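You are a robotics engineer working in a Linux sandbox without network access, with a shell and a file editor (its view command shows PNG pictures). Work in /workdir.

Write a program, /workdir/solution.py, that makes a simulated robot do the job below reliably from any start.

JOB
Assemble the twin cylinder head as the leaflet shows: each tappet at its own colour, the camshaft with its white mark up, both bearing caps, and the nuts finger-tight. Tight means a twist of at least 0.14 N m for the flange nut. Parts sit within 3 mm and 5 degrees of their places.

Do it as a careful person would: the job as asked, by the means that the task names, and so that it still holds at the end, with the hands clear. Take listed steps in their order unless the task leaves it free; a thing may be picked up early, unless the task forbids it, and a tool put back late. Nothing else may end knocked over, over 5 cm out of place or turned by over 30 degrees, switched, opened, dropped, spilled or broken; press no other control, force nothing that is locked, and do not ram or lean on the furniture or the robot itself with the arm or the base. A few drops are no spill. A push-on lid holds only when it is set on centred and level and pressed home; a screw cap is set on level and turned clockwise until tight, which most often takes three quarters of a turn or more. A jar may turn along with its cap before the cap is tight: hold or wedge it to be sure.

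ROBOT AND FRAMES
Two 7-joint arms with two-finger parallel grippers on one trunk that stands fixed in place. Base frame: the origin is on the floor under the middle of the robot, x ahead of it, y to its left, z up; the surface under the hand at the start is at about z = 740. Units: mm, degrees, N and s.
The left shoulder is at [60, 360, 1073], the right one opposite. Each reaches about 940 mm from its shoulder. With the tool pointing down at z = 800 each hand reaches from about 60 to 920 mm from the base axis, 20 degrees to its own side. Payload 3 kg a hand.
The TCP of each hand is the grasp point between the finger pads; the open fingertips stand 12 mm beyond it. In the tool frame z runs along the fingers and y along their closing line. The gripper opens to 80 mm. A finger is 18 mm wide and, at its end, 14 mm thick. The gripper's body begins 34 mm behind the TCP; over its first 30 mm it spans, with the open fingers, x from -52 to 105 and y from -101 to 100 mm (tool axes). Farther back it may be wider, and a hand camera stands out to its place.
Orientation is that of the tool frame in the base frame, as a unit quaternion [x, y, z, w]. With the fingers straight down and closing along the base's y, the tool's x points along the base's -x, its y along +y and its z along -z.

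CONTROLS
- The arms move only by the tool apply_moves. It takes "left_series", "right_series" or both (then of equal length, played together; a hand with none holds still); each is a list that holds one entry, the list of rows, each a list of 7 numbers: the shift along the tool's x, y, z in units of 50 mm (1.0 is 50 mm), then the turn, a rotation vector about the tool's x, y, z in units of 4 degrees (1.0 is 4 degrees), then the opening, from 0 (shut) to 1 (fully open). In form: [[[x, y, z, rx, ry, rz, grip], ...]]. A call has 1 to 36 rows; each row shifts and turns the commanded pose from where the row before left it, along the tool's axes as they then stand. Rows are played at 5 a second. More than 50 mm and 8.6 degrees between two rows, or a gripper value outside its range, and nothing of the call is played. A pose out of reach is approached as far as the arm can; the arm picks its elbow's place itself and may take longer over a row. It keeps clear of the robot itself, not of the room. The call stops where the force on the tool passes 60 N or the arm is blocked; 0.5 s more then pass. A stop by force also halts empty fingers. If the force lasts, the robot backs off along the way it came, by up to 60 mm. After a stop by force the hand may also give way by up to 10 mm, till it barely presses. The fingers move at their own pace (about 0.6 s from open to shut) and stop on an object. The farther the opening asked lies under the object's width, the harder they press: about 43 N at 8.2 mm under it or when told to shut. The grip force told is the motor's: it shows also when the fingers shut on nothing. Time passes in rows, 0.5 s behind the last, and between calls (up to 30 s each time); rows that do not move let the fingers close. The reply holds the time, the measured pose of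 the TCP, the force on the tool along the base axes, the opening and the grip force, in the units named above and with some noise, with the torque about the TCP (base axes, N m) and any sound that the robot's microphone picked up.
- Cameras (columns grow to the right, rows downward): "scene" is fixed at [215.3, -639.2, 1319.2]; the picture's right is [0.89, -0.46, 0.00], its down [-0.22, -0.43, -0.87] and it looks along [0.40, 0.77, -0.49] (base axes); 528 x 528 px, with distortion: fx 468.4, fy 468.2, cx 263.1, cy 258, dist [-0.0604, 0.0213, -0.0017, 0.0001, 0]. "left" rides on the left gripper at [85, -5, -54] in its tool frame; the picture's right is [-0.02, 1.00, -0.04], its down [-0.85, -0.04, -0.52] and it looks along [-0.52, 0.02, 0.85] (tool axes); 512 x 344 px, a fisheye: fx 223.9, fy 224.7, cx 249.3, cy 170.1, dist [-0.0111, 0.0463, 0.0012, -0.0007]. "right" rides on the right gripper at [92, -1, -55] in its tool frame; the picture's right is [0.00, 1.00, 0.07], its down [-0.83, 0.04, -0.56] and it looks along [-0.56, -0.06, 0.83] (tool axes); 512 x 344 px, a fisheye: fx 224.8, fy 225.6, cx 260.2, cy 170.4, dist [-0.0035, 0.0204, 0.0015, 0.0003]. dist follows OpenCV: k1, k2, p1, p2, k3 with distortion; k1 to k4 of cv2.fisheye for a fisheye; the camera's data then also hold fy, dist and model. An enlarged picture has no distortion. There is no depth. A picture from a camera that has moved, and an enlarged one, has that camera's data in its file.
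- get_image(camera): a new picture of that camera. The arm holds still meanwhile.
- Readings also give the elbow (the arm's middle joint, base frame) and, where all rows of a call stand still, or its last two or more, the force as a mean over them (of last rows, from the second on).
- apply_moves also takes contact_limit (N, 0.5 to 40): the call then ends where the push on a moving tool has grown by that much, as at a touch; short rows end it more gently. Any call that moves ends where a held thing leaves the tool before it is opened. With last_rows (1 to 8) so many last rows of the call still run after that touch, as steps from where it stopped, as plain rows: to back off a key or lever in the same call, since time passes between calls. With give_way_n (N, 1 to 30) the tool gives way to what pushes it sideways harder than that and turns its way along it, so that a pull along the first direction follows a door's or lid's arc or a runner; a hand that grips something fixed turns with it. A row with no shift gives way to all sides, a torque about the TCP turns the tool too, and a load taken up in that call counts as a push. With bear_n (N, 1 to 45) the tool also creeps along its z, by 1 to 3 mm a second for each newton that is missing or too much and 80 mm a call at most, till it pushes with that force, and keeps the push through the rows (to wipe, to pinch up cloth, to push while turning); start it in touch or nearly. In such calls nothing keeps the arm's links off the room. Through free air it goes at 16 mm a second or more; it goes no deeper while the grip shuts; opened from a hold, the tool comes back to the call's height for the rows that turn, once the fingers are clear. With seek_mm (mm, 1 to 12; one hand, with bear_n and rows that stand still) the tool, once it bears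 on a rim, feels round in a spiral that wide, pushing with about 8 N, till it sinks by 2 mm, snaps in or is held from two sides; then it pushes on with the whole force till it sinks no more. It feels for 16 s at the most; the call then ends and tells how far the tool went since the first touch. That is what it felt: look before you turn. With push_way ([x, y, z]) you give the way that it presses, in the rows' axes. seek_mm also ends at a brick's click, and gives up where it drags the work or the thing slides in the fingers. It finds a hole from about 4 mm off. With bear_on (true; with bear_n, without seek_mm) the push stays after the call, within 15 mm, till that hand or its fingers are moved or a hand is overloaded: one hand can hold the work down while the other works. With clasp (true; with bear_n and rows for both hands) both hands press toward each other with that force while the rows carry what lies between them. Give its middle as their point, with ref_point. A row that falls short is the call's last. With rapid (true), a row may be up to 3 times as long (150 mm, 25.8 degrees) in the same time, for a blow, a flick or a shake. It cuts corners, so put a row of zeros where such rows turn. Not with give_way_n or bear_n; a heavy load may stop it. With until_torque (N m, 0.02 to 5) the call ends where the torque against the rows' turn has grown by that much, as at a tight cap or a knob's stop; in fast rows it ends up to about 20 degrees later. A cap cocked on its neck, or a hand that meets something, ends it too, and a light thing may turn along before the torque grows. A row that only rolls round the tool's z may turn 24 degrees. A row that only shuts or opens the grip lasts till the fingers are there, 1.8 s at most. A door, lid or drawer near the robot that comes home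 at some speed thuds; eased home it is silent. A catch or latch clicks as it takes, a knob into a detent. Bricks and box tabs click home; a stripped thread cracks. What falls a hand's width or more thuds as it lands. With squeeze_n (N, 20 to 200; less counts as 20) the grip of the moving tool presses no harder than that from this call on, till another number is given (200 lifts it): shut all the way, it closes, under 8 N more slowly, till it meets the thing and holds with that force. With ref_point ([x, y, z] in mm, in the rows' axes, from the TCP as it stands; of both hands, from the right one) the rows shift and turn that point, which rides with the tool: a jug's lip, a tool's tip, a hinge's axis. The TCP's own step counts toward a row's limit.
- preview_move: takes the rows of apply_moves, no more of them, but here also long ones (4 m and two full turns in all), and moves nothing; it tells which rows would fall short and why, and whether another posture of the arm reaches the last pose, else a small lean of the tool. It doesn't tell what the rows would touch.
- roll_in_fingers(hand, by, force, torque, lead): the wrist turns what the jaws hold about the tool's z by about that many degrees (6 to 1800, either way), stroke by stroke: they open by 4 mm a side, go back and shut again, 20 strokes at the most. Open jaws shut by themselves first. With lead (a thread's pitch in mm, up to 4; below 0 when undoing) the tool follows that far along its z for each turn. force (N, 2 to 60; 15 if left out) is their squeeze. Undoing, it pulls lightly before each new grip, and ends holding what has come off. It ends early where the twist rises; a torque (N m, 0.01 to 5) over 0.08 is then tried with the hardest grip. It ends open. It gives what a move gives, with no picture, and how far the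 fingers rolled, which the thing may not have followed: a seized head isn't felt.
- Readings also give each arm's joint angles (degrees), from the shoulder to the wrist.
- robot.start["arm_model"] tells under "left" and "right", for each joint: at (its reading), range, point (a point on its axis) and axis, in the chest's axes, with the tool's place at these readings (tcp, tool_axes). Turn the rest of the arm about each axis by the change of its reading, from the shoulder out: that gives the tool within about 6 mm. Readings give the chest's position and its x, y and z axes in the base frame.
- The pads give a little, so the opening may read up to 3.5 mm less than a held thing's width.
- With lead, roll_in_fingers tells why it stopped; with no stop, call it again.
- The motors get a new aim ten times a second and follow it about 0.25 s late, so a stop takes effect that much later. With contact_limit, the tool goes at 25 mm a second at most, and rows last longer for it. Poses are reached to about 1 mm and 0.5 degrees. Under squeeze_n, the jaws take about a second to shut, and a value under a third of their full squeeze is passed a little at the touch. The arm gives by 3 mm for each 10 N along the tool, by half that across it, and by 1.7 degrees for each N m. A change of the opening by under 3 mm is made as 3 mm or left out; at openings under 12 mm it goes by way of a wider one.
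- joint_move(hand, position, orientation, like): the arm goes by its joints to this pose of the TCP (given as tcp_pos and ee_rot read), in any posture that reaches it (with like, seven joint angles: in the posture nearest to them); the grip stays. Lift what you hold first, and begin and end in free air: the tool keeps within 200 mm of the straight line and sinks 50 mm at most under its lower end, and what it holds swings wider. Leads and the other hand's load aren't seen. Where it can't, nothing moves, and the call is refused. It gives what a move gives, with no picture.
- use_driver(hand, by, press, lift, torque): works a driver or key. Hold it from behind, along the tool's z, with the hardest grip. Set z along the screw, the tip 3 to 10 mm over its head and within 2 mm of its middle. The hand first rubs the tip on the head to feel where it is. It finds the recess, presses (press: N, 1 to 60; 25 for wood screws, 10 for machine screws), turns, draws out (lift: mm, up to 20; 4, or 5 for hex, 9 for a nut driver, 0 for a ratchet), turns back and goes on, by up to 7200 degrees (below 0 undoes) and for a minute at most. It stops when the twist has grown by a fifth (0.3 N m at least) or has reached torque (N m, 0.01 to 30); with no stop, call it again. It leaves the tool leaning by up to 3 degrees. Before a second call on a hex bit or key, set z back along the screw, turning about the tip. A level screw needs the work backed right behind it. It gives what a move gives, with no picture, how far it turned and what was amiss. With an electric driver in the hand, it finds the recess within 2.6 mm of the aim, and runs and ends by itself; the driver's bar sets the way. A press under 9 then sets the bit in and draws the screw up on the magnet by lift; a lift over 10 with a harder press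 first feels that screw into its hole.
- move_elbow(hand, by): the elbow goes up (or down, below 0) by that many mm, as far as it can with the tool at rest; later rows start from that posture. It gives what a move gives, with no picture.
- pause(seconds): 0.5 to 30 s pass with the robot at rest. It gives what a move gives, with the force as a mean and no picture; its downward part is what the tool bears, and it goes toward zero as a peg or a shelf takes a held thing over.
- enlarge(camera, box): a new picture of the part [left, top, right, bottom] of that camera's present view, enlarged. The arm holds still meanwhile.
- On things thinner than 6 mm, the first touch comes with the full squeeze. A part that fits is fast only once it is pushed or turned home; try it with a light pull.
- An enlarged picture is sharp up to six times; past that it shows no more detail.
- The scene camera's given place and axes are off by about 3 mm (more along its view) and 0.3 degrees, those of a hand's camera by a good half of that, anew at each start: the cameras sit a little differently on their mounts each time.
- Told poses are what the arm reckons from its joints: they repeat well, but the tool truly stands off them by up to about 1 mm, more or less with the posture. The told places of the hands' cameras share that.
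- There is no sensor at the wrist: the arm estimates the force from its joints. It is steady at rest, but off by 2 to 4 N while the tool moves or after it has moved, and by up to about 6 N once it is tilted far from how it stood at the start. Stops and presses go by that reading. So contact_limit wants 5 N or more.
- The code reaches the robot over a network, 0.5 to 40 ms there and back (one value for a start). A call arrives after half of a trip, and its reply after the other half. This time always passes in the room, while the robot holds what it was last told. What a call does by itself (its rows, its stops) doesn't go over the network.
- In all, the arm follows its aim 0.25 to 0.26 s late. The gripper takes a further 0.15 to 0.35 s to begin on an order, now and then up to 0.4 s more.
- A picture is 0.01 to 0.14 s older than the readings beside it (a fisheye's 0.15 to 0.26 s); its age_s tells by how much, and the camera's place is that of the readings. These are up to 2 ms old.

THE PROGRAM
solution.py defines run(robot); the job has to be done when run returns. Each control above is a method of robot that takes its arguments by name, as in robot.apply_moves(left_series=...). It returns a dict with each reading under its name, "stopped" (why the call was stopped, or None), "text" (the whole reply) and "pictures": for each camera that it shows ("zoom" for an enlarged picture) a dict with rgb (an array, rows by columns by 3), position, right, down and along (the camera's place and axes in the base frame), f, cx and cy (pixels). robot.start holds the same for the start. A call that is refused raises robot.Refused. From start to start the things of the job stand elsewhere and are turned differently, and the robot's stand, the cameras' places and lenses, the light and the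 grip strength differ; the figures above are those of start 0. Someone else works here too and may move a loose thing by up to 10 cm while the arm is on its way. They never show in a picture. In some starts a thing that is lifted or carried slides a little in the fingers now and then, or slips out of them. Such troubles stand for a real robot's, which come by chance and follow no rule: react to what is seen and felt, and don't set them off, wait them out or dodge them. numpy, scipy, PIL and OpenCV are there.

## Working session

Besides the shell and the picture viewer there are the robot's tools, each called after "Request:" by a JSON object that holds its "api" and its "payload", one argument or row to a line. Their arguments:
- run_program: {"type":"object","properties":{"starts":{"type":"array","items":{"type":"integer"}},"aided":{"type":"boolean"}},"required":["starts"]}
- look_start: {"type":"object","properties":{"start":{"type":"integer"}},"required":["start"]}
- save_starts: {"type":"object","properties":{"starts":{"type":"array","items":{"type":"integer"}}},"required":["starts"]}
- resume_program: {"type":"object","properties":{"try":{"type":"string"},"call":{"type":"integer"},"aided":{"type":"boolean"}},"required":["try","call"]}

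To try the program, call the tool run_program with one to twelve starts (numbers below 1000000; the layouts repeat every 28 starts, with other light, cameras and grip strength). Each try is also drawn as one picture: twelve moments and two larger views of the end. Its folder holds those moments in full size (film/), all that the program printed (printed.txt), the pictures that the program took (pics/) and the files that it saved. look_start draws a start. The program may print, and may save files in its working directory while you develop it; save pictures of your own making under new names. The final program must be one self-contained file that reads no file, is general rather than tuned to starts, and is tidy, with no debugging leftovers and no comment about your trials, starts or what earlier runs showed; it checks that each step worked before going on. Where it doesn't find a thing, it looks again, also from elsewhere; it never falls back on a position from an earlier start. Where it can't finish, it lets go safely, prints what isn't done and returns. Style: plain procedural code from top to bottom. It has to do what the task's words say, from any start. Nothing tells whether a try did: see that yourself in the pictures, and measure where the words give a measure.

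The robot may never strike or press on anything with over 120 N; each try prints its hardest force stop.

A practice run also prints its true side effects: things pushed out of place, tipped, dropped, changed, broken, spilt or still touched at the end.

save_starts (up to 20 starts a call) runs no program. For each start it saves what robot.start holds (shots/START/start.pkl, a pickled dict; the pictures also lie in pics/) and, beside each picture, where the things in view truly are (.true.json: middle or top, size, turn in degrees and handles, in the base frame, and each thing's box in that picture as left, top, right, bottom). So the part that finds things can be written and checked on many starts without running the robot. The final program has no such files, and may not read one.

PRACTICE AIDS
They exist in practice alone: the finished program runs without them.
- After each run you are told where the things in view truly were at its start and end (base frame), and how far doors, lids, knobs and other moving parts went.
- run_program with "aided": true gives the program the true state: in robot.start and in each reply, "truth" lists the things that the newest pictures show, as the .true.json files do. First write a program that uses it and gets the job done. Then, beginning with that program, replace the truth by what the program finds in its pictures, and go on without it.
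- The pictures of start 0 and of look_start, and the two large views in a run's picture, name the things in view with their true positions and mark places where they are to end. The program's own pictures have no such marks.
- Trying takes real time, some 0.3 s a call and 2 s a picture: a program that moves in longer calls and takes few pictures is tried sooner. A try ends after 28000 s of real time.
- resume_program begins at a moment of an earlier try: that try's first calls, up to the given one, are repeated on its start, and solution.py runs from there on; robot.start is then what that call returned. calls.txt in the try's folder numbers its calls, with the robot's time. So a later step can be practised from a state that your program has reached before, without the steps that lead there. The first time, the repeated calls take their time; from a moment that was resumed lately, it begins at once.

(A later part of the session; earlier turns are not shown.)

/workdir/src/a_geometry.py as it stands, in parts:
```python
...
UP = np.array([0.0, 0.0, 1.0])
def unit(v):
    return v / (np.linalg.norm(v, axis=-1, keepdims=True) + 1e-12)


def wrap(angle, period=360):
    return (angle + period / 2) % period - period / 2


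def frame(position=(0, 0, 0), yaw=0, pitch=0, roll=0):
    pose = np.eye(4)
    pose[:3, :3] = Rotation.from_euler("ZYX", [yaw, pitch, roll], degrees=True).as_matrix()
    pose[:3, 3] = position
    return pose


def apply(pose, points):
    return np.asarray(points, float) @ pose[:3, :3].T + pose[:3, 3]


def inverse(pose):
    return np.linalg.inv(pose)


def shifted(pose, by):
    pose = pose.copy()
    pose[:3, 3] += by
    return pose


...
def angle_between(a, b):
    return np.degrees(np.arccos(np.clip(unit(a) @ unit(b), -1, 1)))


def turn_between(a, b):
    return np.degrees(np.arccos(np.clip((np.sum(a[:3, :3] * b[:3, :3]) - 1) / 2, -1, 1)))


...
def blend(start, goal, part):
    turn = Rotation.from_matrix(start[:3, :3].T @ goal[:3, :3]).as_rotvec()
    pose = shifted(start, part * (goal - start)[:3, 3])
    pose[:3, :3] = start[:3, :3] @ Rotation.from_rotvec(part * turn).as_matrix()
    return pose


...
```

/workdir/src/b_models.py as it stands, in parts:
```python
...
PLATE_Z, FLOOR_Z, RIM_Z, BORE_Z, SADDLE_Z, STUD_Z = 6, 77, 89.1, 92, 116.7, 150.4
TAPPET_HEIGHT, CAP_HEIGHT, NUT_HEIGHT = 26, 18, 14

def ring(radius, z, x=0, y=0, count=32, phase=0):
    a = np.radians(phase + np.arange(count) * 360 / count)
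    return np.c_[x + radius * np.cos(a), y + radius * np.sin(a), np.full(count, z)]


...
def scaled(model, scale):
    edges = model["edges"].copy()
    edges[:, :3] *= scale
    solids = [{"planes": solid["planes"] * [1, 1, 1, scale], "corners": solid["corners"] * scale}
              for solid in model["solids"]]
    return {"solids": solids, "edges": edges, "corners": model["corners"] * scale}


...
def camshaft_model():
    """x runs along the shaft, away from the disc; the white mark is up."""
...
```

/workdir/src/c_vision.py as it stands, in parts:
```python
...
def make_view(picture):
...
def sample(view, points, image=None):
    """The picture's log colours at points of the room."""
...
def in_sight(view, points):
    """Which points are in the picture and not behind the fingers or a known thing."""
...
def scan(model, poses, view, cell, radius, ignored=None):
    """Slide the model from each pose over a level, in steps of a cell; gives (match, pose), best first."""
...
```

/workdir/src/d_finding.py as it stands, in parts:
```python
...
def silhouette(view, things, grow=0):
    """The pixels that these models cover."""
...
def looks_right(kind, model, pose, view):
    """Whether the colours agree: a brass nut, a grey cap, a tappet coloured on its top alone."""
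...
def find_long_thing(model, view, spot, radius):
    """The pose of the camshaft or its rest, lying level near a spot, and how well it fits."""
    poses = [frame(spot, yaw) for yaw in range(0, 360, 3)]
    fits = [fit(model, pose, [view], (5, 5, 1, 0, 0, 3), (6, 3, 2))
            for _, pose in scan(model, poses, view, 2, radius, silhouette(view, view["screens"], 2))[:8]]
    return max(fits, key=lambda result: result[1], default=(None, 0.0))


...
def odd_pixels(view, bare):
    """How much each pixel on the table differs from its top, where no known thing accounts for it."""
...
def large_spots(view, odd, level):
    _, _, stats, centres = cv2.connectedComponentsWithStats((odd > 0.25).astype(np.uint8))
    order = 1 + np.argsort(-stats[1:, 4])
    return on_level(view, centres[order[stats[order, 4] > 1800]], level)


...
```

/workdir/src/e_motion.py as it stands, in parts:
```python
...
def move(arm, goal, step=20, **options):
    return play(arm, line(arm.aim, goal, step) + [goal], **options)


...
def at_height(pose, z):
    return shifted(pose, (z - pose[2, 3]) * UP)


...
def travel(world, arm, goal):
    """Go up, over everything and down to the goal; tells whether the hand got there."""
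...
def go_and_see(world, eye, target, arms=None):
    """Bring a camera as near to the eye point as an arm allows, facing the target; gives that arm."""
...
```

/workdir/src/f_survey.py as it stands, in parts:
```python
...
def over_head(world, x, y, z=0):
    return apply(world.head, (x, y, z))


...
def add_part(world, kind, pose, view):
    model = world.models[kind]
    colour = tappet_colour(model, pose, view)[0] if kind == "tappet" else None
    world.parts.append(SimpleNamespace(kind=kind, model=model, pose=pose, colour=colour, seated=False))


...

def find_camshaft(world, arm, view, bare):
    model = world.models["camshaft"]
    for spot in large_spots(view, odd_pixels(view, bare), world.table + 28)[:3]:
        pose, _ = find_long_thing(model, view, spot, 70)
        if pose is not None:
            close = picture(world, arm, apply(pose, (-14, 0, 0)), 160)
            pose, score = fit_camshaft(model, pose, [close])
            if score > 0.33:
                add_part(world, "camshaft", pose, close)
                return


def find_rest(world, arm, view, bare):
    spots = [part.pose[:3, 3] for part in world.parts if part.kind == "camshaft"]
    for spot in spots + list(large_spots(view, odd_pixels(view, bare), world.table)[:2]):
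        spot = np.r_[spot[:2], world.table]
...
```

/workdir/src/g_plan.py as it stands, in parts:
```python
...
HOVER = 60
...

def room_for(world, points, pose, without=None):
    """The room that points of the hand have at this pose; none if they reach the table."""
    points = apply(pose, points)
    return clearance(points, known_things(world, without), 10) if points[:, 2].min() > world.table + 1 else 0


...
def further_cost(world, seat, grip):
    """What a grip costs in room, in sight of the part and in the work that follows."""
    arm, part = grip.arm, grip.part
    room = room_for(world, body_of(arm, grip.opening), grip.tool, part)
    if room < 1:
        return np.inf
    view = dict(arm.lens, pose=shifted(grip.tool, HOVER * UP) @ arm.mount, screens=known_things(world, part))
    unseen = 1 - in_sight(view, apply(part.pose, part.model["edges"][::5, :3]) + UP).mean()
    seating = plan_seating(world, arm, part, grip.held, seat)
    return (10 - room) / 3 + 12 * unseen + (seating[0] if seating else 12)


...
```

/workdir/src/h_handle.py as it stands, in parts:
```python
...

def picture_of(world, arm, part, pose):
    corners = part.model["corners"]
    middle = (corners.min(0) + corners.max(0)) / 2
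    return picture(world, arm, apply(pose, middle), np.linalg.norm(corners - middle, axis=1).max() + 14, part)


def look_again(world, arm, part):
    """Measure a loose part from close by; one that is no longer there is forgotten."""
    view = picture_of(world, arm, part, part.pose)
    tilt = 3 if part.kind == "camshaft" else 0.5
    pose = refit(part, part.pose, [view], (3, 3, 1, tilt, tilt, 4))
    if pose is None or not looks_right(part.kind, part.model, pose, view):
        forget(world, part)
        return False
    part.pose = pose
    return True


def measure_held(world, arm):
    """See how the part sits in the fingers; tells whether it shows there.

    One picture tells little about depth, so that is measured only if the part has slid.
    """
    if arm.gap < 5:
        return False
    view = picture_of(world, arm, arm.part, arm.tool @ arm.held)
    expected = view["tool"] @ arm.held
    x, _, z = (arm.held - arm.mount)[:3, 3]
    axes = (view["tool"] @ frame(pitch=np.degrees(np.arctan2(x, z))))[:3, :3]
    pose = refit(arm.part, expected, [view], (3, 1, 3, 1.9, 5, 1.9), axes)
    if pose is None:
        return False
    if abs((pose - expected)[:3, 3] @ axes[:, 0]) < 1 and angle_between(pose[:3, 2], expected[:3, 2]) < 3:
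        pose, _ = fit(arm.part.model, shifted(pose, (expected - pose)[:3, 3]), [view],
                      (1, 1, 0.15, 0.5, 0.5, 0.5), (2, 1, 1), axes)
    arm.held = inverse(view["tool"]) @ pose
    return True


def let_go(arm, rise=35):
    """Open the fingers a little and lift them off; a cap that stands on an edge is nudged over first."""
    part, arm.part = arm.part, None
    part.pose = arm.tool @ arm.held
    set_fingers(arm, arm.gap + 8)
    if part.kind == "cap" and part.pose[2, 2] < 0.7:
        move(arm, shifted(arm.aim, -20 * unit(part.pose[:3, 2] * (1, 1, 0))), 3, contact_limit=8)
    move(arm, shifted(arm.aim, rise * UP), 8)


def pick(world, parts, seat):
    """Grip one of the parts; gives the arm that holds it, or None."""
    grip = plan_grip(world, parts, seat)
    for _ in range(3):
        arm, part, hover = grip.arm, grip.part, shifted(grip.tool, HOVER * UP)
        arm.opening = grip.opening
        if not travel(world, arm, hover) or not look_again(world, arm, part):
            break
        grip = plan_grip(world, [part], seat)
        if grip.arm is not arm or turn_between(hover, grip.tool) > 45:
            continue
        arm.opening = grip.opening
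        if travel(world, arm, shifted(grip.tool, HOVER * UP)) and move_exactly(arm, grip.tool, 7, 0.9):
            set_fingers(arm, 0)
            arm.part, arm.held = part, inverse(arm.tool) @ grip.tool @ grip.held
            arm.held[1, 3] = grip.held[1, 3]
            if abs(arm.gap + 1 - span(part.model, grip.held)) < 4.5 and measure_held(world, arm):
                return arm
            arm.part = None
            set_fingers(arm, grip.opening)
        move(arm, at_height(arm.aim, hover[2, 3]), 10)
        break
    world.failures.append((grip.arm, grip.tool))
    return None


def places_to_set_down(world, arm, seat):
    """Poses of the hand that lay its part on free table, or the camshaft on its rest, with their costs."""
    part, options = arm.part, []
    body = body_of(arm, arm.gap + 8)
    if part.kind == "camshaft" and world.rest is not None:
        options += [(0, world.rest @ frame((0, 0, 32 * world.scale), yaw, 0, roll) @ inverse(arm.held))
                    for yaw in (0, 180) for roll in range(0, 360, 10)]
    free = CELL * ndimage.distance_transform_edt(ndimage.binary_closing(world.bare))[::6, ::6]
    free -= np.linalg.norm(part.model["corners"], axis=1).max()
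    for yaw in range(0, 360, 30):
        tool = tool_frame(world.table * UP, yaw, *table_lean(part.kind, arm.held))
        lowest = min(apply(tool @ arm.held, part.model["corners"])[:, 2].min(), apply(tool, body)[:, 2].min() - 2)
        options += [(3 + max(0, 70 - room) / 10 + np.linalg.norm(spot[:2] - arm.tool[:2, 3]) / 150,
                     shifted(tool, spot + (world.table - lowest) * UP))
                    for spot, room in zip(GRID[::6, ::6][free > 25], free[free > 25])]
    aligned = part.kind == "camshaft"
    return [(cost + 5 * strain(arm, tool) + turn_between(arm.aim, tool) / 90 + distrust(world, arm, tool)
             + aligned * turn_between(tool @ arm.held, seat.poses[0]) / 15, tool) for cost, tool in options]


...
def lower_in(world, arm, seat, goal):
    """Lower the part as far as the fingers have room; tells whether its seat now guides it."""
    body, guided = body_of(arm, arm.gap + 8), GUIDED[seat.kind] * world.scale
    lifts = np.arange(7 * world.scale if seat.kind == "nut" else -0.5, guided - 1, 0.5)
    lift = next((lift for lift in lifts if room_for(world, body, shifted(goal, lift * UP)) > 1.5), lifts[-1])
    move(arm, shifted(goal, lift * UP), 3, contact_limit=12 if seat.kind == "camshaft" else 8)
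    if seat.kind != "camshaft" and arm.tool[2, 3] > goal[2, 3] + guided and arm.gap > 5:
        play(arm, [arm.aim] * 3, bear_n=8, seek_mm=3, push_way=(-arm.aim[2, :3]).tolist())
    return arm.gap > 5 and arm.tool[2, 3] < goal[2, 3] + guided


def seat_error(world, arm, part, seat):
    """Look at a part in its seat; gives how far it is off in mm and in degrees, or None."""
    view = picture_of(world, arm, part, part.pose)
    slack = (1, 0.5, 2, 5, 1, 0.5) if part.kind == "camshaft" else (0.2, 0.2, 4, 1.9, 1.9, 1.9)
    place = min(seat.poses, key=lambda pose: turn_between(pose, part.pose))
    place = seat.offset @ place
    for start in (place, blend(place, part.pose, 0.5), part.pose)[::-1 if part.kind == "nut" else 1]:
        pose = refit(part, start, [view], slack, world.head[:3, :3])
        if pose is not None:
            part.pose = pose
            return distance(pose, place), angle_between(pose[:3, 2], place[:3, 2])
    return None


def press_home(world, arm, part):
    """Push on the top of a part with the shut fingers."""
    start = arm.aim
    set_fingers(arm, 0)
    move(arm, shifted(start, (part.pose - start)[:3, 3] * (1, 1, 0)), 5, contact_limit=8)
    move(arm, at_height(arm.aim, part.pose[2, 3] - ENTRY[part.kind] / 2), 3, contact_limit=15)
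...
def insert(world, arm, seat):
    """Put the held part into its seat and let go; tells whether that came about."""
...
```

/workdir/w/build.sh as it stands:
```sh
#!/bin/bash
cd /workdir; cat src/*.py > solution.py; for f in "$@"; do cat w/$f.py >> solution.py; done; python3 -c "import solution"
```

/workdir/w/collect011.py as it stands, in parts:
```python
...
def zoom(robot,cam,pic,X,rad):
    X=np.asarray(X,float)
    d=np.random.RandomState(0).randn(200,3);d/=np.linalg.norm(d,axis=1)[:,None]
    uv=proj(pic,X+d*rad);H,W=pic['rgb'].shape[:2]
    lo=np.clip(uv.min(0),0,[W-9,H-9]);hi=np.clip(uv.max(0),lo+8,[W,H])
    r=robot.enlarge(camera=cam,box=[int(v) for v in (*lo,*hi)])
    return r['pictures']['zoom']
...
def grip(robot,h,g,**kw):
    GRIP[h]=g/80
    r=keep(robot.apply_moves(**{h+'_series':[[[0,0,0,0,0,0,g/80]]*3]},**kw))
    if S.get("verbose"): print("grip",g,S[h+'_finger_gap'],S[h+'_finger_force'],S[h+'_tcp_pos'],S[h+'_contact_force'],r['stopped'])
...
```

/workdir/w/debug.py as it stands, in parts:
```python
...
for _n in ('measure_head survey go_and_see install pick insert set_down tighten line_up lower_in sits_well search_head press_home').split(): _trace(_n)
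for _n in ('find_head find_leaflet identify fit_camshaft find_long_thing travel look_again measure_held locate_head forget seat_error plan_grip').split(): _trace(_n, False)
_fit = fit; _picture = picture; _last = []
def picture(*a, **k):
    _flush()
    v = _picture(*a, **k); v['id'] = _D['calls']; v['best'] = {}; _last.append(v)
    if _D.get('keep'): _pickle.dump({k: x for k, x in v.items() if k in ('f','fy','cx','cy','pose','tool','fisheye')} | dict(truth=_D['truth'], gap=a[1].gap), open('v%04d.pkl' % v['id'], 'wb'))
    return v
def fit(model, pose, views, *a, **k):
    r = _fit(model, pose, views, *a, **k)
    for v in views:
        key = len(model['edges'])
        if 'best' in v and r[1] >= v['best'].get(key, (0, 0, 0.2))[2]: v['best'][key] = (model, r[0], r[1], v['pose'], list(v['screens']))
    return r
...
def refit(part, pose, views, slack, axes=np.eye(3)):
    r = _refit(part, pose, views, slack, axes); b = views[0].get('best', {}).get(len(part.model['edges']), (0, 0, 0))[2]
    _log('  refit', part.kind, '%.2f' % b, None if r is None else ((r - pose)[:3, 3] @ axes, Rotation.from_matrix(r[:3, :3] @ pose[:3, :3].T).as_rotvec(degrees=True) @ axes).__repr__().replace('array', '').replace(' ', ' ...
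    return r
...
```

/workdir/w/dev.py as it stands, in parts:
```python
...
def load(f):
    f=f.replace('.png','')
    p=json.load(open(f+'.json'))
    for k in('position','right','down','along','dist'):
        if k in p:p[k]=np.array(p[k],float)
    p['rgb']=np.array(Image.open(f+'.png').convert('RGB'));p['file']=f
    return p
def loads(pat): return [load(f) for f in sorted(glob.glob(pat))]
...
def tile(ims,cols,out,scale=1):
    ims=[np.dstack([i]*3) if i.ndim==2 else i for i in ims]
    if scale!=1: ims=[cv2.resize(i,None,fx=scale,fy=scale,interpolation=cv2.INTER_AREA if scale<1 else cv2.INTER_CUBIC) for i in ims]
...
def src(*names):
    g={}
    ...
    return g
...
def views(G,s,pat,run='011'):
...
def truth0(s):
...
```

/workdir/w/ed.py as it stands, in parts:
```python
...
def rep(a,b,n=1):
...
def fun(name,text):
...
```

View /workdir/w/m.png

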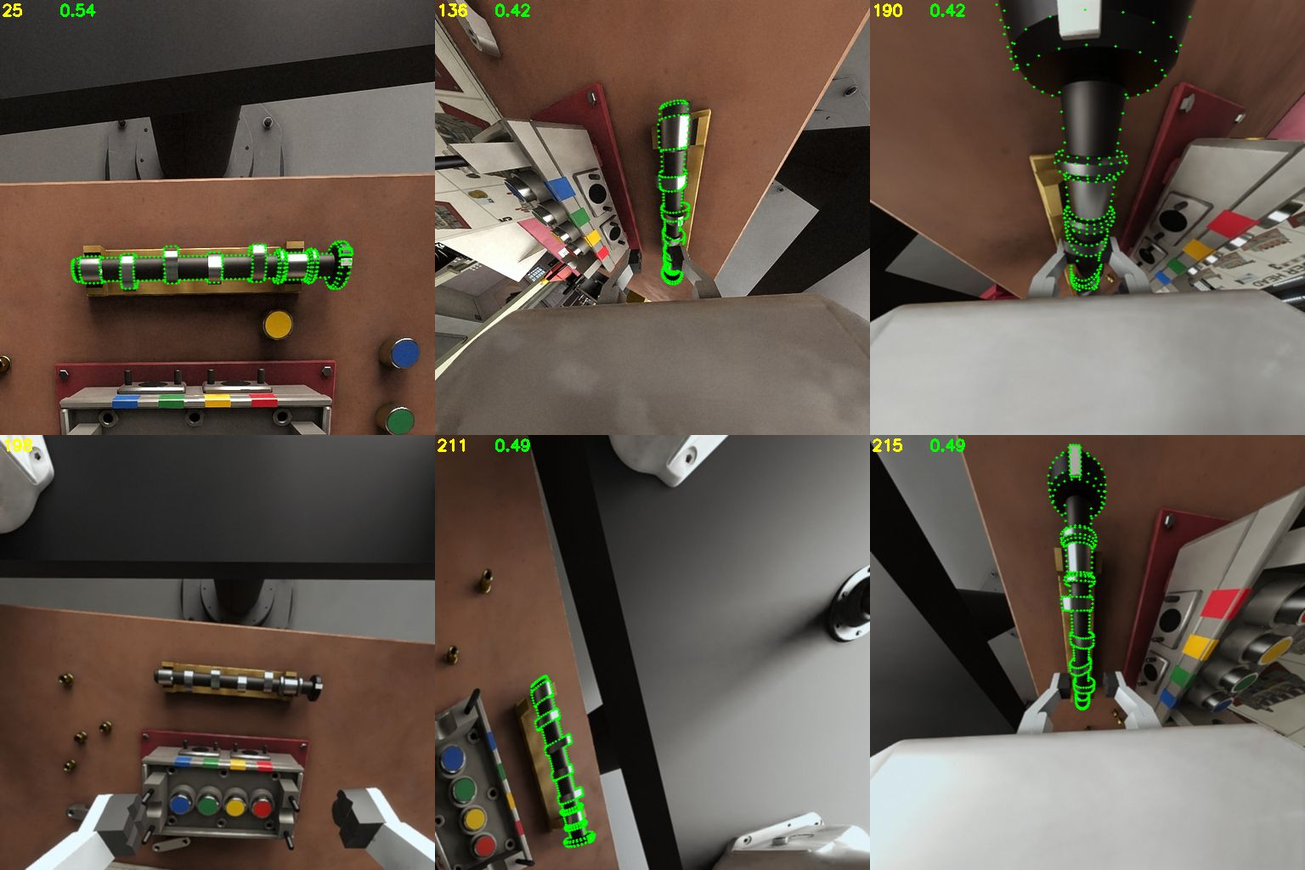

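```bash
cd /workdir && cat > w/e6.py <<'E'
import sys;sys.path.insert(0,'w')
from ed import *
fun('mark_contrast','''
def find_mark(model, pose, view):
    """The roll from this pose of the camshaft at which its white mark shows, or None."""
    scale = model["corners"][:, 0].min() / -140
    rim = apply(pose, scale * np.array([ring(21.3, x, count=360, phase=90)[:, [2, 0, 1]] for x in (-137, -135, -133)]))
    light = sample(view, rim).min(2).mean(0)
    inside, left, right = (np.roll(ndimage.uniform_filter1d(light, size, mode="wrap"), by)
                           for size, by in ((13, 0), (5, 14), (5, -14)))
    facing = np.sum(unit(rim[1] - rim[1].mean(0)) * unit(view["pose"][:3, 3] - rim[1]), 1) > 0.4
    contrast = (inside - np.maximum(left, right)) * facing * in_sight(view, rim[1])
    return wrap(contrast.argmax()) if contrast.max() > 0.25 else None
''')
E
python3 w/e6.py; cat > w/t17.py <<'E'
from dev import *
import pickle,os
G=src();globals().update(G);ims=[]
HP=pickle.load(open('w/head.pkl','rb'))
def prof(model,pose,view):
    scale = model["corners"][:, 0].min() / -140
    rim = apply(pose, scale * np.array([ring(21.3, x, count=360, phase=-90)[90:270, [2, 0, 1]] for x in np.arange(-145,-125,.5)]))
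    ims.append(sample(view,rim,view['rgb']))
    light = sample(view, rim[16:25]).min(2).mean(0)
    inside, left, right = (np.roll(ndimage.uniform_filter1d(light, size, mode="wrap"), by) for size, by in ((13, 0), (5, 14), (5, -14)))
    c=inside-np.maximum(left,right);print(c[75:105].argmax()-15,c[75:105].max().round(2),np.r_[c[25:70],c[110:155]].max().round(2),end=' | ')
for s in HP:
    sc=HP[s][2,2];CM=scaled(camshaft_model(),sc);cam=[t for t in truth0(s) if t['name']=='camshaft'][0]
    v=views(G,s,'far cam')[0];P=frame(cam['centre'],cam['yaw'])@frame((14*sc,0,0));P,q=fit(CM,P,[v],(3,3,2,12,4,2),(5,3,2,1.5),P[:3,:3]);prof(CM,P,v)
w=pickle.load(open('runs/018_start4/world.pkl','rb'));p=loads('runs/018_start4/pics/*zoom.png')[10];v=make_view(p);CM=w.models['camshaft']
P=frame((336.8,-33.1,768.2),-94.7);P,q=fit(CM,P,[v],(3,3,2,12,4,2),(5,3,2,1.5),P[:3,:3]);print(q);prof(CM,P,v)
tile(ims,3,'w/m.png',2)
E
rm -f w/m.png; python3 w/t17.py
```

```text
-1 1.22 0.4 | -2 1.2 0.26 | 0 1.42 0.08 | -1 1.19 0.2 | -2 0.72 0.26 | -1 0.6 0.2 | -1 1.36 0.24 | 0 1.5 0.35 | -1 0.87 0.19 | -2 1.33 0.24 | 0 1.24 0.24 | -1 1.02 0.27 | 0.5697623625477855
-1 1.14 0.35 | 
```

View /workdir/w/m.png

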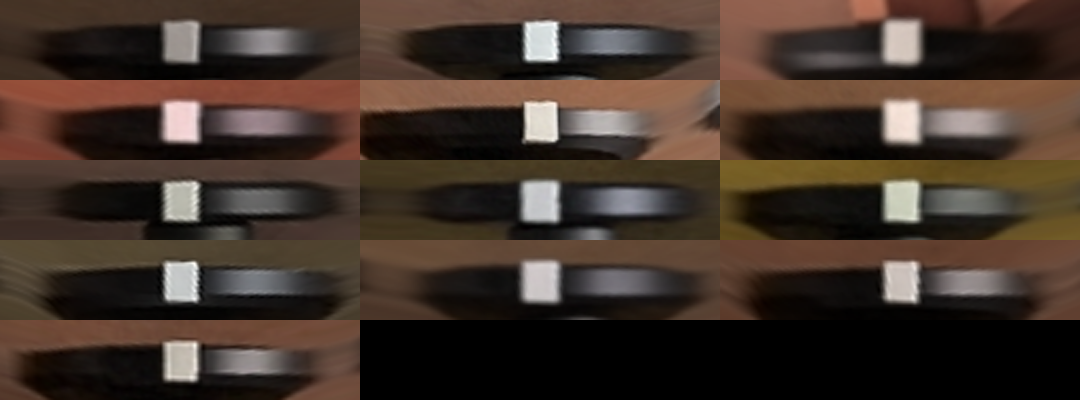

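```bash
cd /workdir && cat > w/e7.py <<'E'
import sys;sys.path.insert(0,'w')
from ed import *
rep("((13, 0), (5, 14), (5, -14))","((13, 0), (3, 13), (3, -13))")
rep("if contrast.max() > 0.25 else None","if contrast.max() > 0.42 else None")
fun('fit_camshaft','''
def fit_camshaft(model, pose, view):
    """The camshaft's pose from a rough one that may be rolled or the wrong way round, and its score."""
    starts = []
    for turn in (np.eye(4), frame((-28, 0, 0), 180), frame(yaw=180)):
        poses = [pose @ turn @ frame(yaw=yaw, pitch=pitch, roll=roll)
                 for yaw in (-1.5, 1.5) for pitch in (-5, 0, 5) for roll in range(0, 360, 20)]
        starts += [start for _, start in scan(model, poses, view, 1.5, 25)[:4]]
    for _ in range(3):
        fits = [fit(model, start, [view], (3, 3, 6, 12, 4, 2), (5, 3, 2, 1.5), start[:3, :3]) for start in starts]
        pose, score = max(fits, key=lambda result: result[1], default=(pose, 0.0))
        mark = find_mark(model, pose, view)
        starts = [pose @ frame(roll=roll) for roll in (range(0, 360, 20) if mark is None else [mark])]
    return pose, score
''')
fun('find_camshaft','''
def find_camshaft(world, arm, view, bare):
    model = world.models["camshaft"]
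    spots = list(large_spots(view, odd_pixels(view, bare), world.table + 28)[:3])
    if world.rest is not None:
        spots += [apply(world.rest, (0, 0, REST_Z * world.scale)), over_head(world, 0, 0, SADDLE_Z * world.scale)]
    for spot in spots:
        pose, score = find_long_thing(model, view, spot, 70)
        if score > 0.2:
            close = picture(world, arm, apply(pose, (-14, 0, 0)), 160)
            pose, score = fit_camshaft(model, pose, close)
            if score > 0.36:
                add_part(world, "camshaft", pose, close)
                return
''')
rep("radius, silhouette(view, view[\"screens\"], 2))[:8]]","radius, 0.7 * silhouette(view, view[\"screens\"], 2))[:8]]")
rep("TAPPET_HEIGHT, CAP_HEIGHT, NUT_HEIGHT = 26, 18, 14","TAPPET_HEIGHT, CAP_HEIGHT, NUT_HEIGHT, REST_Z = 26, 18, 14, 32")
rep("(0, 0, 32 * world.scale)","(0, 0, REST_Z * world.scale)")
fun('picture_of','''
def views_of(world, arm, part, pose):
    """Close pictures of a part; the camshaft needs two."""
    if part.kind == "camshaft":
        return [picture(world, arm, apply(pose, (x * world.scale, 0, 0)), 58, part) for x in (-95, 45)]
    return [picture(world, arm, pose[:3, 3], np.linalg.norm(part.model["corners"], axis=1).max() + 14, part)]
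''')
rep('''    view = picture_of(world, arm, part, part.pose)
    tilt = 3 if part.kind == "camshaft" else 0.5
    pose = refit(part, part.pose, [view], (3, 3, 1, tilt, tilt, 4))
    if pose is None or not looks_right(part.kind, part.model, pose, view):''','''    views = views_of(world, arm, part, part.pose)
    pose = refit(part, part.pose, views, (3, 3, 1, 1, 1, 4))
    if pose is None or not looks_right(part.kind, part.model, pose, views[0]):''')
rep('''    view = picture_of(world, arm, arm.part, arm.tool @ arm.held)
    expected = view["tool"] @ arm.held
''','''    views = views_of(world, arm, arm.part, arm.tool @ arm.held)
    tool = views[0]["tool"]
    expected = tool @ arm.held
''')
rep('''axes = (view["tool"] @ frame''','''axes = (tool @ frame''')
rep("refit(arm.part, expected, [view],","refit(arm.part, expected, views,")
rep("(expected - pose)[:3, 3]), [view],","(expected - pose)[:3, 3]), views,")
rep('''arm.held = inverse(view["tool"]) @ pose''','''arm.held = inverse(tool) @ pose''')
fun('seat_error','''
def seat_error(world, arm, part, seat):
    """Look at a part in its seat; gives how high it stands and how far it is tilted, or None."""
    place = seat.offset @ min(seat.poses, key=lambda pose: turn_between(pose, part.pose))
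    if part.kind == "camshaft":
        arm = go_and_see(world, place[:3, 3] + 260 * UP, place[:3, 3], [arm])
        view = picture(world, arm, apply(place, (-14, 0, 0)), 150, part)
        pose, score = fit_camshaft(part.model, place, view)
        pose = refit(part, shifted(pose, (place - pose)[:3, 3]), [view], (1, 1, 0.5, 1.9, 1.9, 1)) if score > 0.33 else None
    else:
        views = views_of(world, arm, part, blend(place, part.pose, 0.5))
        poses = (refit(part, at_height(place, z), views, (0.2, 0.2, 3, 1.9, 1.9, 1.9))
                 for z in np.arange(place[2, 3] + 2, part.pose[2, 3] + 8, 6))
        pose = next((pose for pose in poses if pose is not None), None)
    if pose is None:
        return None
    part.pose = pose
    return pose[2, 3] - place[2, 3], angle_between(pose[:3, 2], place[:3, 2])
''')
rep('''def room_for(''','''def drawn_back(tool, by=HOVER):
    """The hand's pose farther up, along the faces of its pads."""
    return shifted(tool, by * unit(UP - tool[2, 1] * tool[:3, 1]))


def room_for(''')
rep("pose=shifted(grip.tool, HOVER * UP) @ arm.mount","pose=drawn_back(grip.tool) @ arm.mount")
rep("grip.part, shifted(grip.tool, HOVER * UP)","grip.part, drawn_back(grip.tool)")
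rep("travel(world, arm, shifted(grip.tool, HOVER * UP))","travel(world, arm, drawn_back(grip.tool))")
rep("move(arm, at_height(arm.aim, hover[2, 3]), 10)","move(arm, drawn_back(grip.tool), 10)")
rep("move(arm, shifted(arm.aim, rise * UP), 8)","move(arm, drawn_back(arm.aim, rise), 8)")
rep('''    move(arm, shifted(goal, lift * UP), 3, contact_limit=12 if seat.kind == "camshaft" else 8)
''','''    if not move(arm, shifted(goal, lift * UP), 3, contact_limit=9) and arm.tool[2, 3] > goal[2, 3] + guided:
        move(arm, at_height(arm.aim, goal[2, 3] + lift), 1.5, contact_limit=12)
''')
E
python3 w/e7.py && w/build.sh quick debug; grep -h "seat_error" runs/018*/debug.txt | sed -E 's/.*\{([a-z]+).*-> /\1 /' | sort | tr '\n' ' '
```

```text
camshaft (0.25,1.07)  camshaft (0.40,0.10)  camshaft (0.46,2.66)  camshaft (0.62,1.22)  cap (0.15,1.05)  cap (0.21,0.67)  cap (0.48,0.41)  cap (0.55,2.24)  cap (0.58,0.75)  cap (0.59,0.34)  cap (0.70,0.34)  cap (1.06,0.81)  nut (6.11,0.39)  nut (6.16,0.16)  nut (6.26,0.44)  nut (6.36,0.35)  nut (6.46,0.45)  nut (6.52,0.34)  nut (6.80,0.29)  nut (6.95,0.21)  nut (7.15,0.33)  nut (7.20,0.38)  nut (7.35,0.25)  nut (7.61,0.25)  nut (8.28,0.37)  nut (8.32,0.36)  nut (9.08,0.77)  nut (9.29,0.35)  tappet (0.87,0.90)  tappet (1.00,0.65)  tappet (1.09,0.41)  tappet (1.13,0.37)  tappet (1.14,0.65)  tappet (1.22,0.62)  tappet (1.25,0.38)  tappet (1.31,0.18)  tappet (1.33,0.51)  tappet (1.37,0.52)  tappet (1.41,0.59)  tappet (1.44,0.88)  tappet (1.59,0.56)  tappet (1.65,0.69)  tappet (1.67,0.31)  tappet (1.96,0.78)  
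```

Request:
{"api": "run_program", "payload": {
  "starts": [3,5,6,7,8,9,10,11]
}}

```text
start 3: the program ran to its end; ended at 476 s after 323 calls; force stops 0; side effects: none; picture: runs/019_start3/film.png
truly, at the start (base frame, mm): red tappet middle [534.0, 418.0, 759.0], turned 35.0 degrees; yellow tappet middle [618.0, 474.0, 759.0], turned 137.0 degrees; green tappet middle [634.0, 417.0, 759.0], turned 78.0 degrees; blue tappet middle [593.0, 548.0, 759.0], turned 109.0 degrees; camshaft middle [550.0, 166.0, 777.0], turned -90.0 degrees; bearing cap middle [697.0, -41.0, 755.0], turned -74.0 degrees; bearing cap middle [571.0, -40.0, 755.0], turned -158.0 degrees; flange nut middle [705.0, -123.0, 753.0], turned -14.0 degrees; flange nut middle [621.0, -178.0, 753.0], turned 26.0 degrees; flange nut middle [619.0, -48.0, 753.0], turned 49.0 degrees; flange nut middle [745.0, -159.0, 753.0], turned 112.0 degrees
truly, at the end (base frame, mm): red tappet middle [730.0, 211.0, 831.0], turned -55.0 degrees; yellow tappet middle [730.0, 174.0, 831.0], turned 134.0 degrees; green tappet middle [730.0, 137.0, 831.0], turned 79.0 degrees; blue tappet middle [731.0, 99.0, 831.0], turned 109.0 degrees; camshaft middle [730.0, 168.0, 856.0], turned -90.0 degrees; bearing cap middle [731.0, 67.0, 865.0], turned -89.0 degrees; bearing cap middle [730.0, 243.0, 865.0], turned -89.0 degrees; flange nut middle [670.0, -256.0, 754.0], turned 45.0 degrees; flange nut middle [703.0, 243.0, 886.0], turned 31.0 degrees; flange nut middle [755.0, 243.0, 886.0], turned 45.0 degrees; flange nut middle [757.0, 67.0, 886.0], turned 106.0 degrees
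  File "solution.py", line 1539, in loose_parts
    raise RuntimeError(f"a {seat.kind} is nowhere to be seen")
RuntimeError: a nut is nowhere to be seen

real 502 cpu 62 line_up@261

start 5: the program ran to its end; ended at 514 s after 314 calls; force stops 0; side effects: none; picture: runs/019_start5/film.png
truly, at the start (base frame, mm): red tappet middle [500.0, 197.0, 745.0], turned -166.0 degrees; yellow tappet middle [624.0, 120.0, 745.0], turned -79.0 degrees; green tappet middle [570.0, 198.0, 745.0], turned 159.0 degrees; blue tappet middle [379.0, 214.0, 745.0], turned 101.0 degrees; camshaft middle [399.0, -58.0, 767.0], turned -97.0 degrees; bearing cap middle [574.0, -330.0, 741.0], turned 150.0 degrees; bearing cap middle [495.0, -452.0, 741.0], turned -35.0 degrees; flange nut middle [433.0, -193.0, 739.0], turned 155.0 degrees; flange nut middle [309.0, -325.0, 739.0], turned 114.0 degrees; flange nut middle [330.0, -246.0, 739.0], turned -23.0 degrees; flange nut middle [379.0, -264.0, 739.0], turned 177.0 degrees
truly, at the end (base frame, mm): red tappet middle [584.0, -31.0, 828.0], turned 102.0 degrees; yellow tappet middle [579.0, -74.0, 828.0], turned -74.0 degrees; green tappet middle [574.0, -116.0, 828.0], turned 90.0 degrees; blue tappet middle [568.0, -158.0, 828.0], turned -177.0 degrees; camshaft middle [578.0, -80.0, 857.0], turned -97.0 degrees; bearing cap middle [589.0, 6.0, 867.0], turned 83.0 degrees; bearing cap middle [563.0, -194.0, 867.0], turned -98.0 degrees; flange nut middle [618.0, 2.0, 892.0], turned 157.0 degrees; flange nut middle [534.0, -191.0, 892.0], turned 128.0 degrees; flange nut middle [593.0, -198.0, 892.0], turned 127.0 degrees; flange nut middle [559.0, 9.0, 892.0], turned 173.0 degrees
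real 513 cpu 45 travel@55 line_up@55 travel@69 line_up@69 travel@122 line_up@122

start 6: the program ran to its end; ended at 386 s after 256 calls; force stops 0; side effects: none; picture: runs/019_start6/film.png
truly, at the start (base frame, mm): red tappet middle [780.0, -272.0, 752.0], turned 90.0 degrees; yellow tappet middle [569.0, -9.0, 752.0], turned 68.0 degrees; green tappet middle [791.0, -195.0, 752.0], turned 70.0 degrees; blue tappet middle [644.0, -62.0, 752.0], turned -143.0 degrees; camshaft middle [469.0, -277.0, 772.0], turned -121.0 degrees; bearing cap middle [398.0, -475.0, 748.0], turned -78.0 degrees; bearing cap middle [469.0, -644.0, 748.0], turned -102.0 degrees; flange nut middle [297.0, -478.0, 746.0], turned -70.0 degrees; flange nut middle [291.0, -588.0, 746.0], turned -98.0 degrees; flange nut middle [544.0, -589.0, 746.0], turned 43.0 degrees; flange nut middle [469.0, -605.0, 746.0], turned -55.0 degrees
truly, at the end (base frame, mm): red tappet middle [647.0, -331.0, 830.0], turned -17.0 degrees; yellow tappet middle [627.0, -365.0, 830.0], turned 67.0 degrees; green tappet middle [606.0, -399.0, 830.0], turned 71.0 degrees; blue tappet middle [585.0, -434.0, 830.0], turned -144.0 degrees; camshaft middle [623.0, -370.0, 857.0], turned -121.0 degrees; bearing cap middle [666.0, -300.0, 867.0], turned -121.0 degrees; bearing cap middle [567.0, -464.0, 867.0], turned -122.0 degrees; flange nut middle [543.0, -449.0, 890.0], turned -76.0 degrees; flange nut middle [591.0, -478.0, 890.0], turned -106.0 degrees; flange nut middle [641.0, -286.0, 890.0], turned 44.0 degrees; flange nut middle [689.0, -315.0, 890.0], turned -61.0 degrees
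real 420 cpu 41

start 7: the program ran to its end; ended at 465 s after 271 calls; force stops 0; side effects: none; picture: runs/019_start7/film.png
truly, at the start (base frame, mm): red tappet middle [747.0, 303.0, 744.0], turned -12.0 degrees; yellow tappet middle [664.0, 363.0, 744.0], turned -150.0 degrees; green tappet middle [587.0, 248.0, 744.0], turned 165.0 degrees; blue tappet middle [520.0, 221.0, 744.0], turned -64.0 degrees; camshaft middle [544.0, 23.0, 766.0], turned -95.0 degrees; bearing cap middle [782.0, -264.0, 740.0], turned 121.0 degrees; bearing cap middle [528.0, -358.0, 740.0], turned 116.0 degrees; flange nut middle [498.0, -235.0, 738.0], turned 77.0 degrees; flange nut middle [609.0, -405.0, 738.0], turned 87.0 degrees; flange nut middle [671.0, -278.0, 738.0], turned 99.0 degrees; flange nut middle [622.0, -340.0, 738.0], turned 107.0 degrees
truly, at the end (base frame, mm): red tappet middle [727.0, 55.0, 829.0], turned -107.0 degrees; yellow tappet middle [724.0, 12.0, 829.0], turned -150.0 degrees; green tappet middle [720.0, -31.0, 829.0], turned 167.0 degrees; blue tappet middle [716.0, -74.0, 829.0], turned -69.0 degrees; camshaft middle [723.0, 5.0, 858.0], turned -95.0 degrees; bearing cap middle [732.0, 93.0, 868.0], turned 85.0 degrees; bearing cap middle [712.0, -112.0, 868.0], turned 84.0 degrees; flange nut middle [701.0, 96.0, 893.0], turned 55.0 degrees; flange nut middle [761.0, 90.0, 893.0], turned -21.0 degrees; flange nut middle [742.0, -114.0, 893.0], turned 100.0 degrees; flange nut middle [682.0, -109.0, 893.0], turned 115.0 degrees
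real 491 cpu 42

start 8: the program ran to its end; ended at 423 s after 267 calls; force stops 0; side effects: none; picture: runs/019_start8/film.png
truly, at the start (base frame, mm): red tappet middle [474.0, 258.0, 754.0], turned 104.0 degrees; yellow tappet middle [588.0, 324.0, 754.0], turned -106.0 degrees; green tappet middle [499.0, 339.0, 754.0], turned 94.0 degrees; blue tappet middle [344.0, 280.0, 754.0], turned 0.0 degrees; camshaft middle [406.0, 125.0, 773.0], turned -87.0 degrees; bearing cap middle [587.0, -67.0, 750.0], turned -21.0 degrees; bearing cap middle [588.0, -208.0, 750.0], turned -109.0 degrees; flange nut middle [364.0, -3.0, 748.0], turned 176.0 degrees; flange nut middle [566.0, -317.0, 748.0], turned 138.0 degrees; flange nut middle [466.0, -26.0, 748.0], turned -102.0 degrees; flange nut middle [420.0, -94.0, 748.0], turned -108.0 degrees; leaflet middle [833.0, 115.0, 874.0], turned -100.0 degrees
truly, at the end (base frame, mm): red tappet middle [584.0, 179.0, 830.0], turned 17.0 degrees; yellow tappet middle [586.0, 140.0, 830.0], turned -102.0 degrees; green tappet middle [588.0, 100.0, 830.0], turned 96.0 degrees; blue tappet middle [590.0, 61.0, 830.0], turned 93.0 degrees; camshaft middle [586.0, 134.0, 857.0], turned -87.0 degrees; bearing cap middle [591.0, 27.0, 866.0], turned -86.0 degrees; bearing cap middle [582.0, 213.0, 866.0], turned -87.0 degrees; flange nut middle [564.0, 26.0, 888.0], turned -177.0 degrees; flange nut middle [619.0, 29.0, 888.0], turned 138.0 degrees; flange nut middle [610.0, 214.0, 888.0], turned -103.0 degrees; flange nut middle [555.0, 211.0, 888.0], turned -102.0 degrees
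real 445 cpu 42

start 9: the program ran to its end; ended at 418 s after 273 calls; force stops 0; side effects: none; picture: runs/019_start9/film.png
truly, at the start (base frame, mm): red tappet middle [656.0, 565.0, 746.0], turned 36.0 degrees; yellow tappet middle [557.0, 436.0, 746.0], turned 13.0 degrees; green tappet middle [423.0, 512.0, 746.0], turned -14.0 degrees; blue tappet middle [410.0, 453.0, 746.0], turned 158.0 degrees; camshaft middle [503.0, 235.0, 765.0], turned -77.0 degrees; bearing cap middle [609.0, 81.0, 742.0], turned 15.0 degrees; bearing cap middle [712.0, -12.0, 742.0], turned 84.0 degrees; flange nut middle [482.0, 60.0, 740.0], turned -150.0 degrees; flange nut middle [512.0, -3.0, 740.0], turned -131.0 degrees; flange nut middle [580.0, -19.0, 740.0], turned -35.0 degrees; flange nut middle [525.0, -144.0, 740.0], turned -124.0 degrees
truly, at the end (base frame, mm): red tappet middle [669.0, 318.0, 822.0], turned -100.0 degrees; yellow tappet middle [677.0, 280.0, 822.0], turned 11.0 degrees; green tappet middle [686.0, 242.0, 822.0], turned -16.0 degrees; blue tappet middle [694.0, 204.0, 822.0], turned 157.0 degrees; camshaft middle [679.0, 274.0, 848.0], turned -77.0 degrees; bearing cap middle [662.0, 351.0, 857.0], turned 103.0 degrees; bearing cap middle [702.0, 171.0, 857.0], turned 102.0 degrees; flange nut middle [635.0, 346.0, 880.0], turned -153.0 degrees; flange nut middle [688.0, 357.0, 880.0], turned -137.0 degrees; flange nut middle [729.0, 177.0, 880.0], turned -32.0 degrees; flange nut middle [675.0, 165.0, 880.0], turned -122.0 degrees
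real 429 cpu 39

start 10: the program ran to its end; ended at 516 s after 339 calls; force stops 0; side effects: none; picture: runs/019_start10/film.png
truly, at the start (base frame, mm): red tappet middle [554.0, 349.0, 744.0], turned 35.0 degrees; yellow tappet middle [450.0, 335.0, 744.0], turned 22.0 degrees; green tappet middle [649.0, 387.0, 744.0], turned -120.0 degrees; blue tappet middle [485.0, 430.0, 744.0], turned -36.0 degrees; camshaft middle [550.0, 158.0, 764.0], turned -76.0 degrees; bearing cap middle [668.0, -9.0, 741.0], turned -172.0 degrees; bearing cap middle [815.0, -201.0, 741.0], turned 5.0 degrees; flange nut middle [721.0, -155.0, 739.0], turned -148.0 degrees; flange nut middle [547.0, -78.0, 739.0], turned 61.0 degrees; flange nut middle [522.0, 12.0, 739.0], turned -77.0 degrees; flange nut middle [677.0, -117.0, 739.0], turned -107.0 degrees
truly, at the end (base frame, mm): red tappet middle [714.0, 244.0, 820.0], turned -41.0 degrees; yellow tappet middle [723.0, 207.0, 820.0], turned 22.0 degrees; green tappet middle [732.0, 169.0, 820.0], turned -121.0 degrees; blue tappet middle [741.0, 131.0, 820.0], turned -30.0 degrees; camshaft middle [724.0, 201.0, 846.0], turned -76.0 degrees; bearing cap middle [706.0, 277.0, 855.0], turned -75.0 degrees; bearing cap middle [750.0, 99.0, 855.0], turned 104.0 degrees; flange nut middle [724.0, 92.0, 878.0], turned 179.0 degrees; flange nut middle [680.0, 271.0, 878.0], turned 59.0 degrees; flange nut middle [732.0, 284.0, 878.0], turned -76.0 degrees; flange nut middle [776.0, 105.0, 878.0], turned -106.0 degrees; leaflet middle [944.0, 286.0, 872.0], turned -69.0 degrees
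real 525 cpu 50 pick@181 look_again@184 pick@184 line_up@201 travel@231 travel@233 travel@235 travel@237 travel@239 travel@241 travel@243 travel@245 travel@247 travel@249 travel@251 travel@253 travel@339

start 11: the program ran to its end; ended at 433 s after 282 calls; force stops 0; side effects: none; picture: runs/019_start11/film.png
truly, at the start (base frame, mm): red tappet middle [524.0, 570.0, 747.0], turned -78.0 degrees; yellow tappet middle [467.0, 392.0, 747.0], turned 48.0 degrees; green tappet middle [391.0, 526.0, 747.0], turned -149.0 degrees; blue tappet middle [299.0, 614.0, 747.0], turned 173.0 degrees; camshaft middle [424.0, 245.0, 766.0], turned -77.0 degrees; bearing cap middle [684.0, 93.0, 743.0], turned 41.0 degrees; bearing cap middle [747.0, 4.0, 743.0], turned -27.0 degrees; flange nut middle [491.0, 32.0, 742.0], turned -33.0 degrees; flange nut middle [442.0, -23.0, 742.0], turned 64.0 degrees; flange nut middle [494.0, 162.0, 742.0], turned -95.0 degrees; flange nut middle [613.0, -12.0, 742.0], turned 63.0 degrees; leaflet middle [809.0, 333.0, 866.0], turned -74.0 degrees
truly, at the end (base frame, mm): red tappet middle [590.0, 326.0, 819.0], turned 176.0 degrees; yellow tappet middle [598.0, 289.0, 819.0], turned 47.0 degrees; green tappet middle [606.0, 253.0, 819.0], turned -130.0 degrees; blue tappet middle [614.0, 217.0, 819.0], turned 140.0 degrees; camshaft middle [599.0, 284.0, 845.0], turned -77.0 degrees; bearing cap middle [621.0, 186.0, 853.0], turned 104.0 degrees; bearing cap middle [582.0, 357.0, 853.0], turned -78.0 degrees; flange nut middle [557.0, 352.0, 875.0], turned -33.0 degrees; flange nut middle [596.0, 180.0, 875.0], turned 58.0 degrees; flange nut middle [647.0, 191.0, 875.0], turned -93.0 degrees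; flange nut middle [608.0, 363.0, 875.0], turned 58.0 degrees
real 454 cpu 41 travel@53 line_up@53
```

```bash
cd /workdir && wc -l src/*.py && cat w/build.sh && cat w/lg.sh && ls runs | tail -20
```

```text
   80 src/a_geometry.py
  202 src/b_models.py
  198 src/c_vision.py
  258 src/d_finding.py
  239 src/e_motion.py
  159 src/f_survey.py
  148 src/g_plan.py
  273 src/h_handle.py
   12 src/z_run.py
 1569 total
#!/bin/bash
cd /workdir; cat src/*.py > solution.py; for f in "$@"; do cat w/$f.py >> solution.py; done; python3 -c "import solution"
#!/bin/bash
# lg.sh run from to
awk -v a=$2 -v b=$3 '$1>=a && $1<=b' /workdir/runs/$1/debug.txt | grep -v "<install\|<insert\|  insert \|<go_and" | sed -e 's/np.float64//g; s/apply_moves //; s/.contact_limit.: /cl/; s/ None False//; s/  */ /g; s/\[\]$//' | cut -c1-${4:-170}
016_start0
016_start13
016_start2
016_start4
017_start0
017_start13
017_start2
017_start4
018_start0
018_start13
018_start2
018_start4
019_start10
019_start11
019_start3
019_start5
019_start6
019_start7
019_start8
019_start9
```

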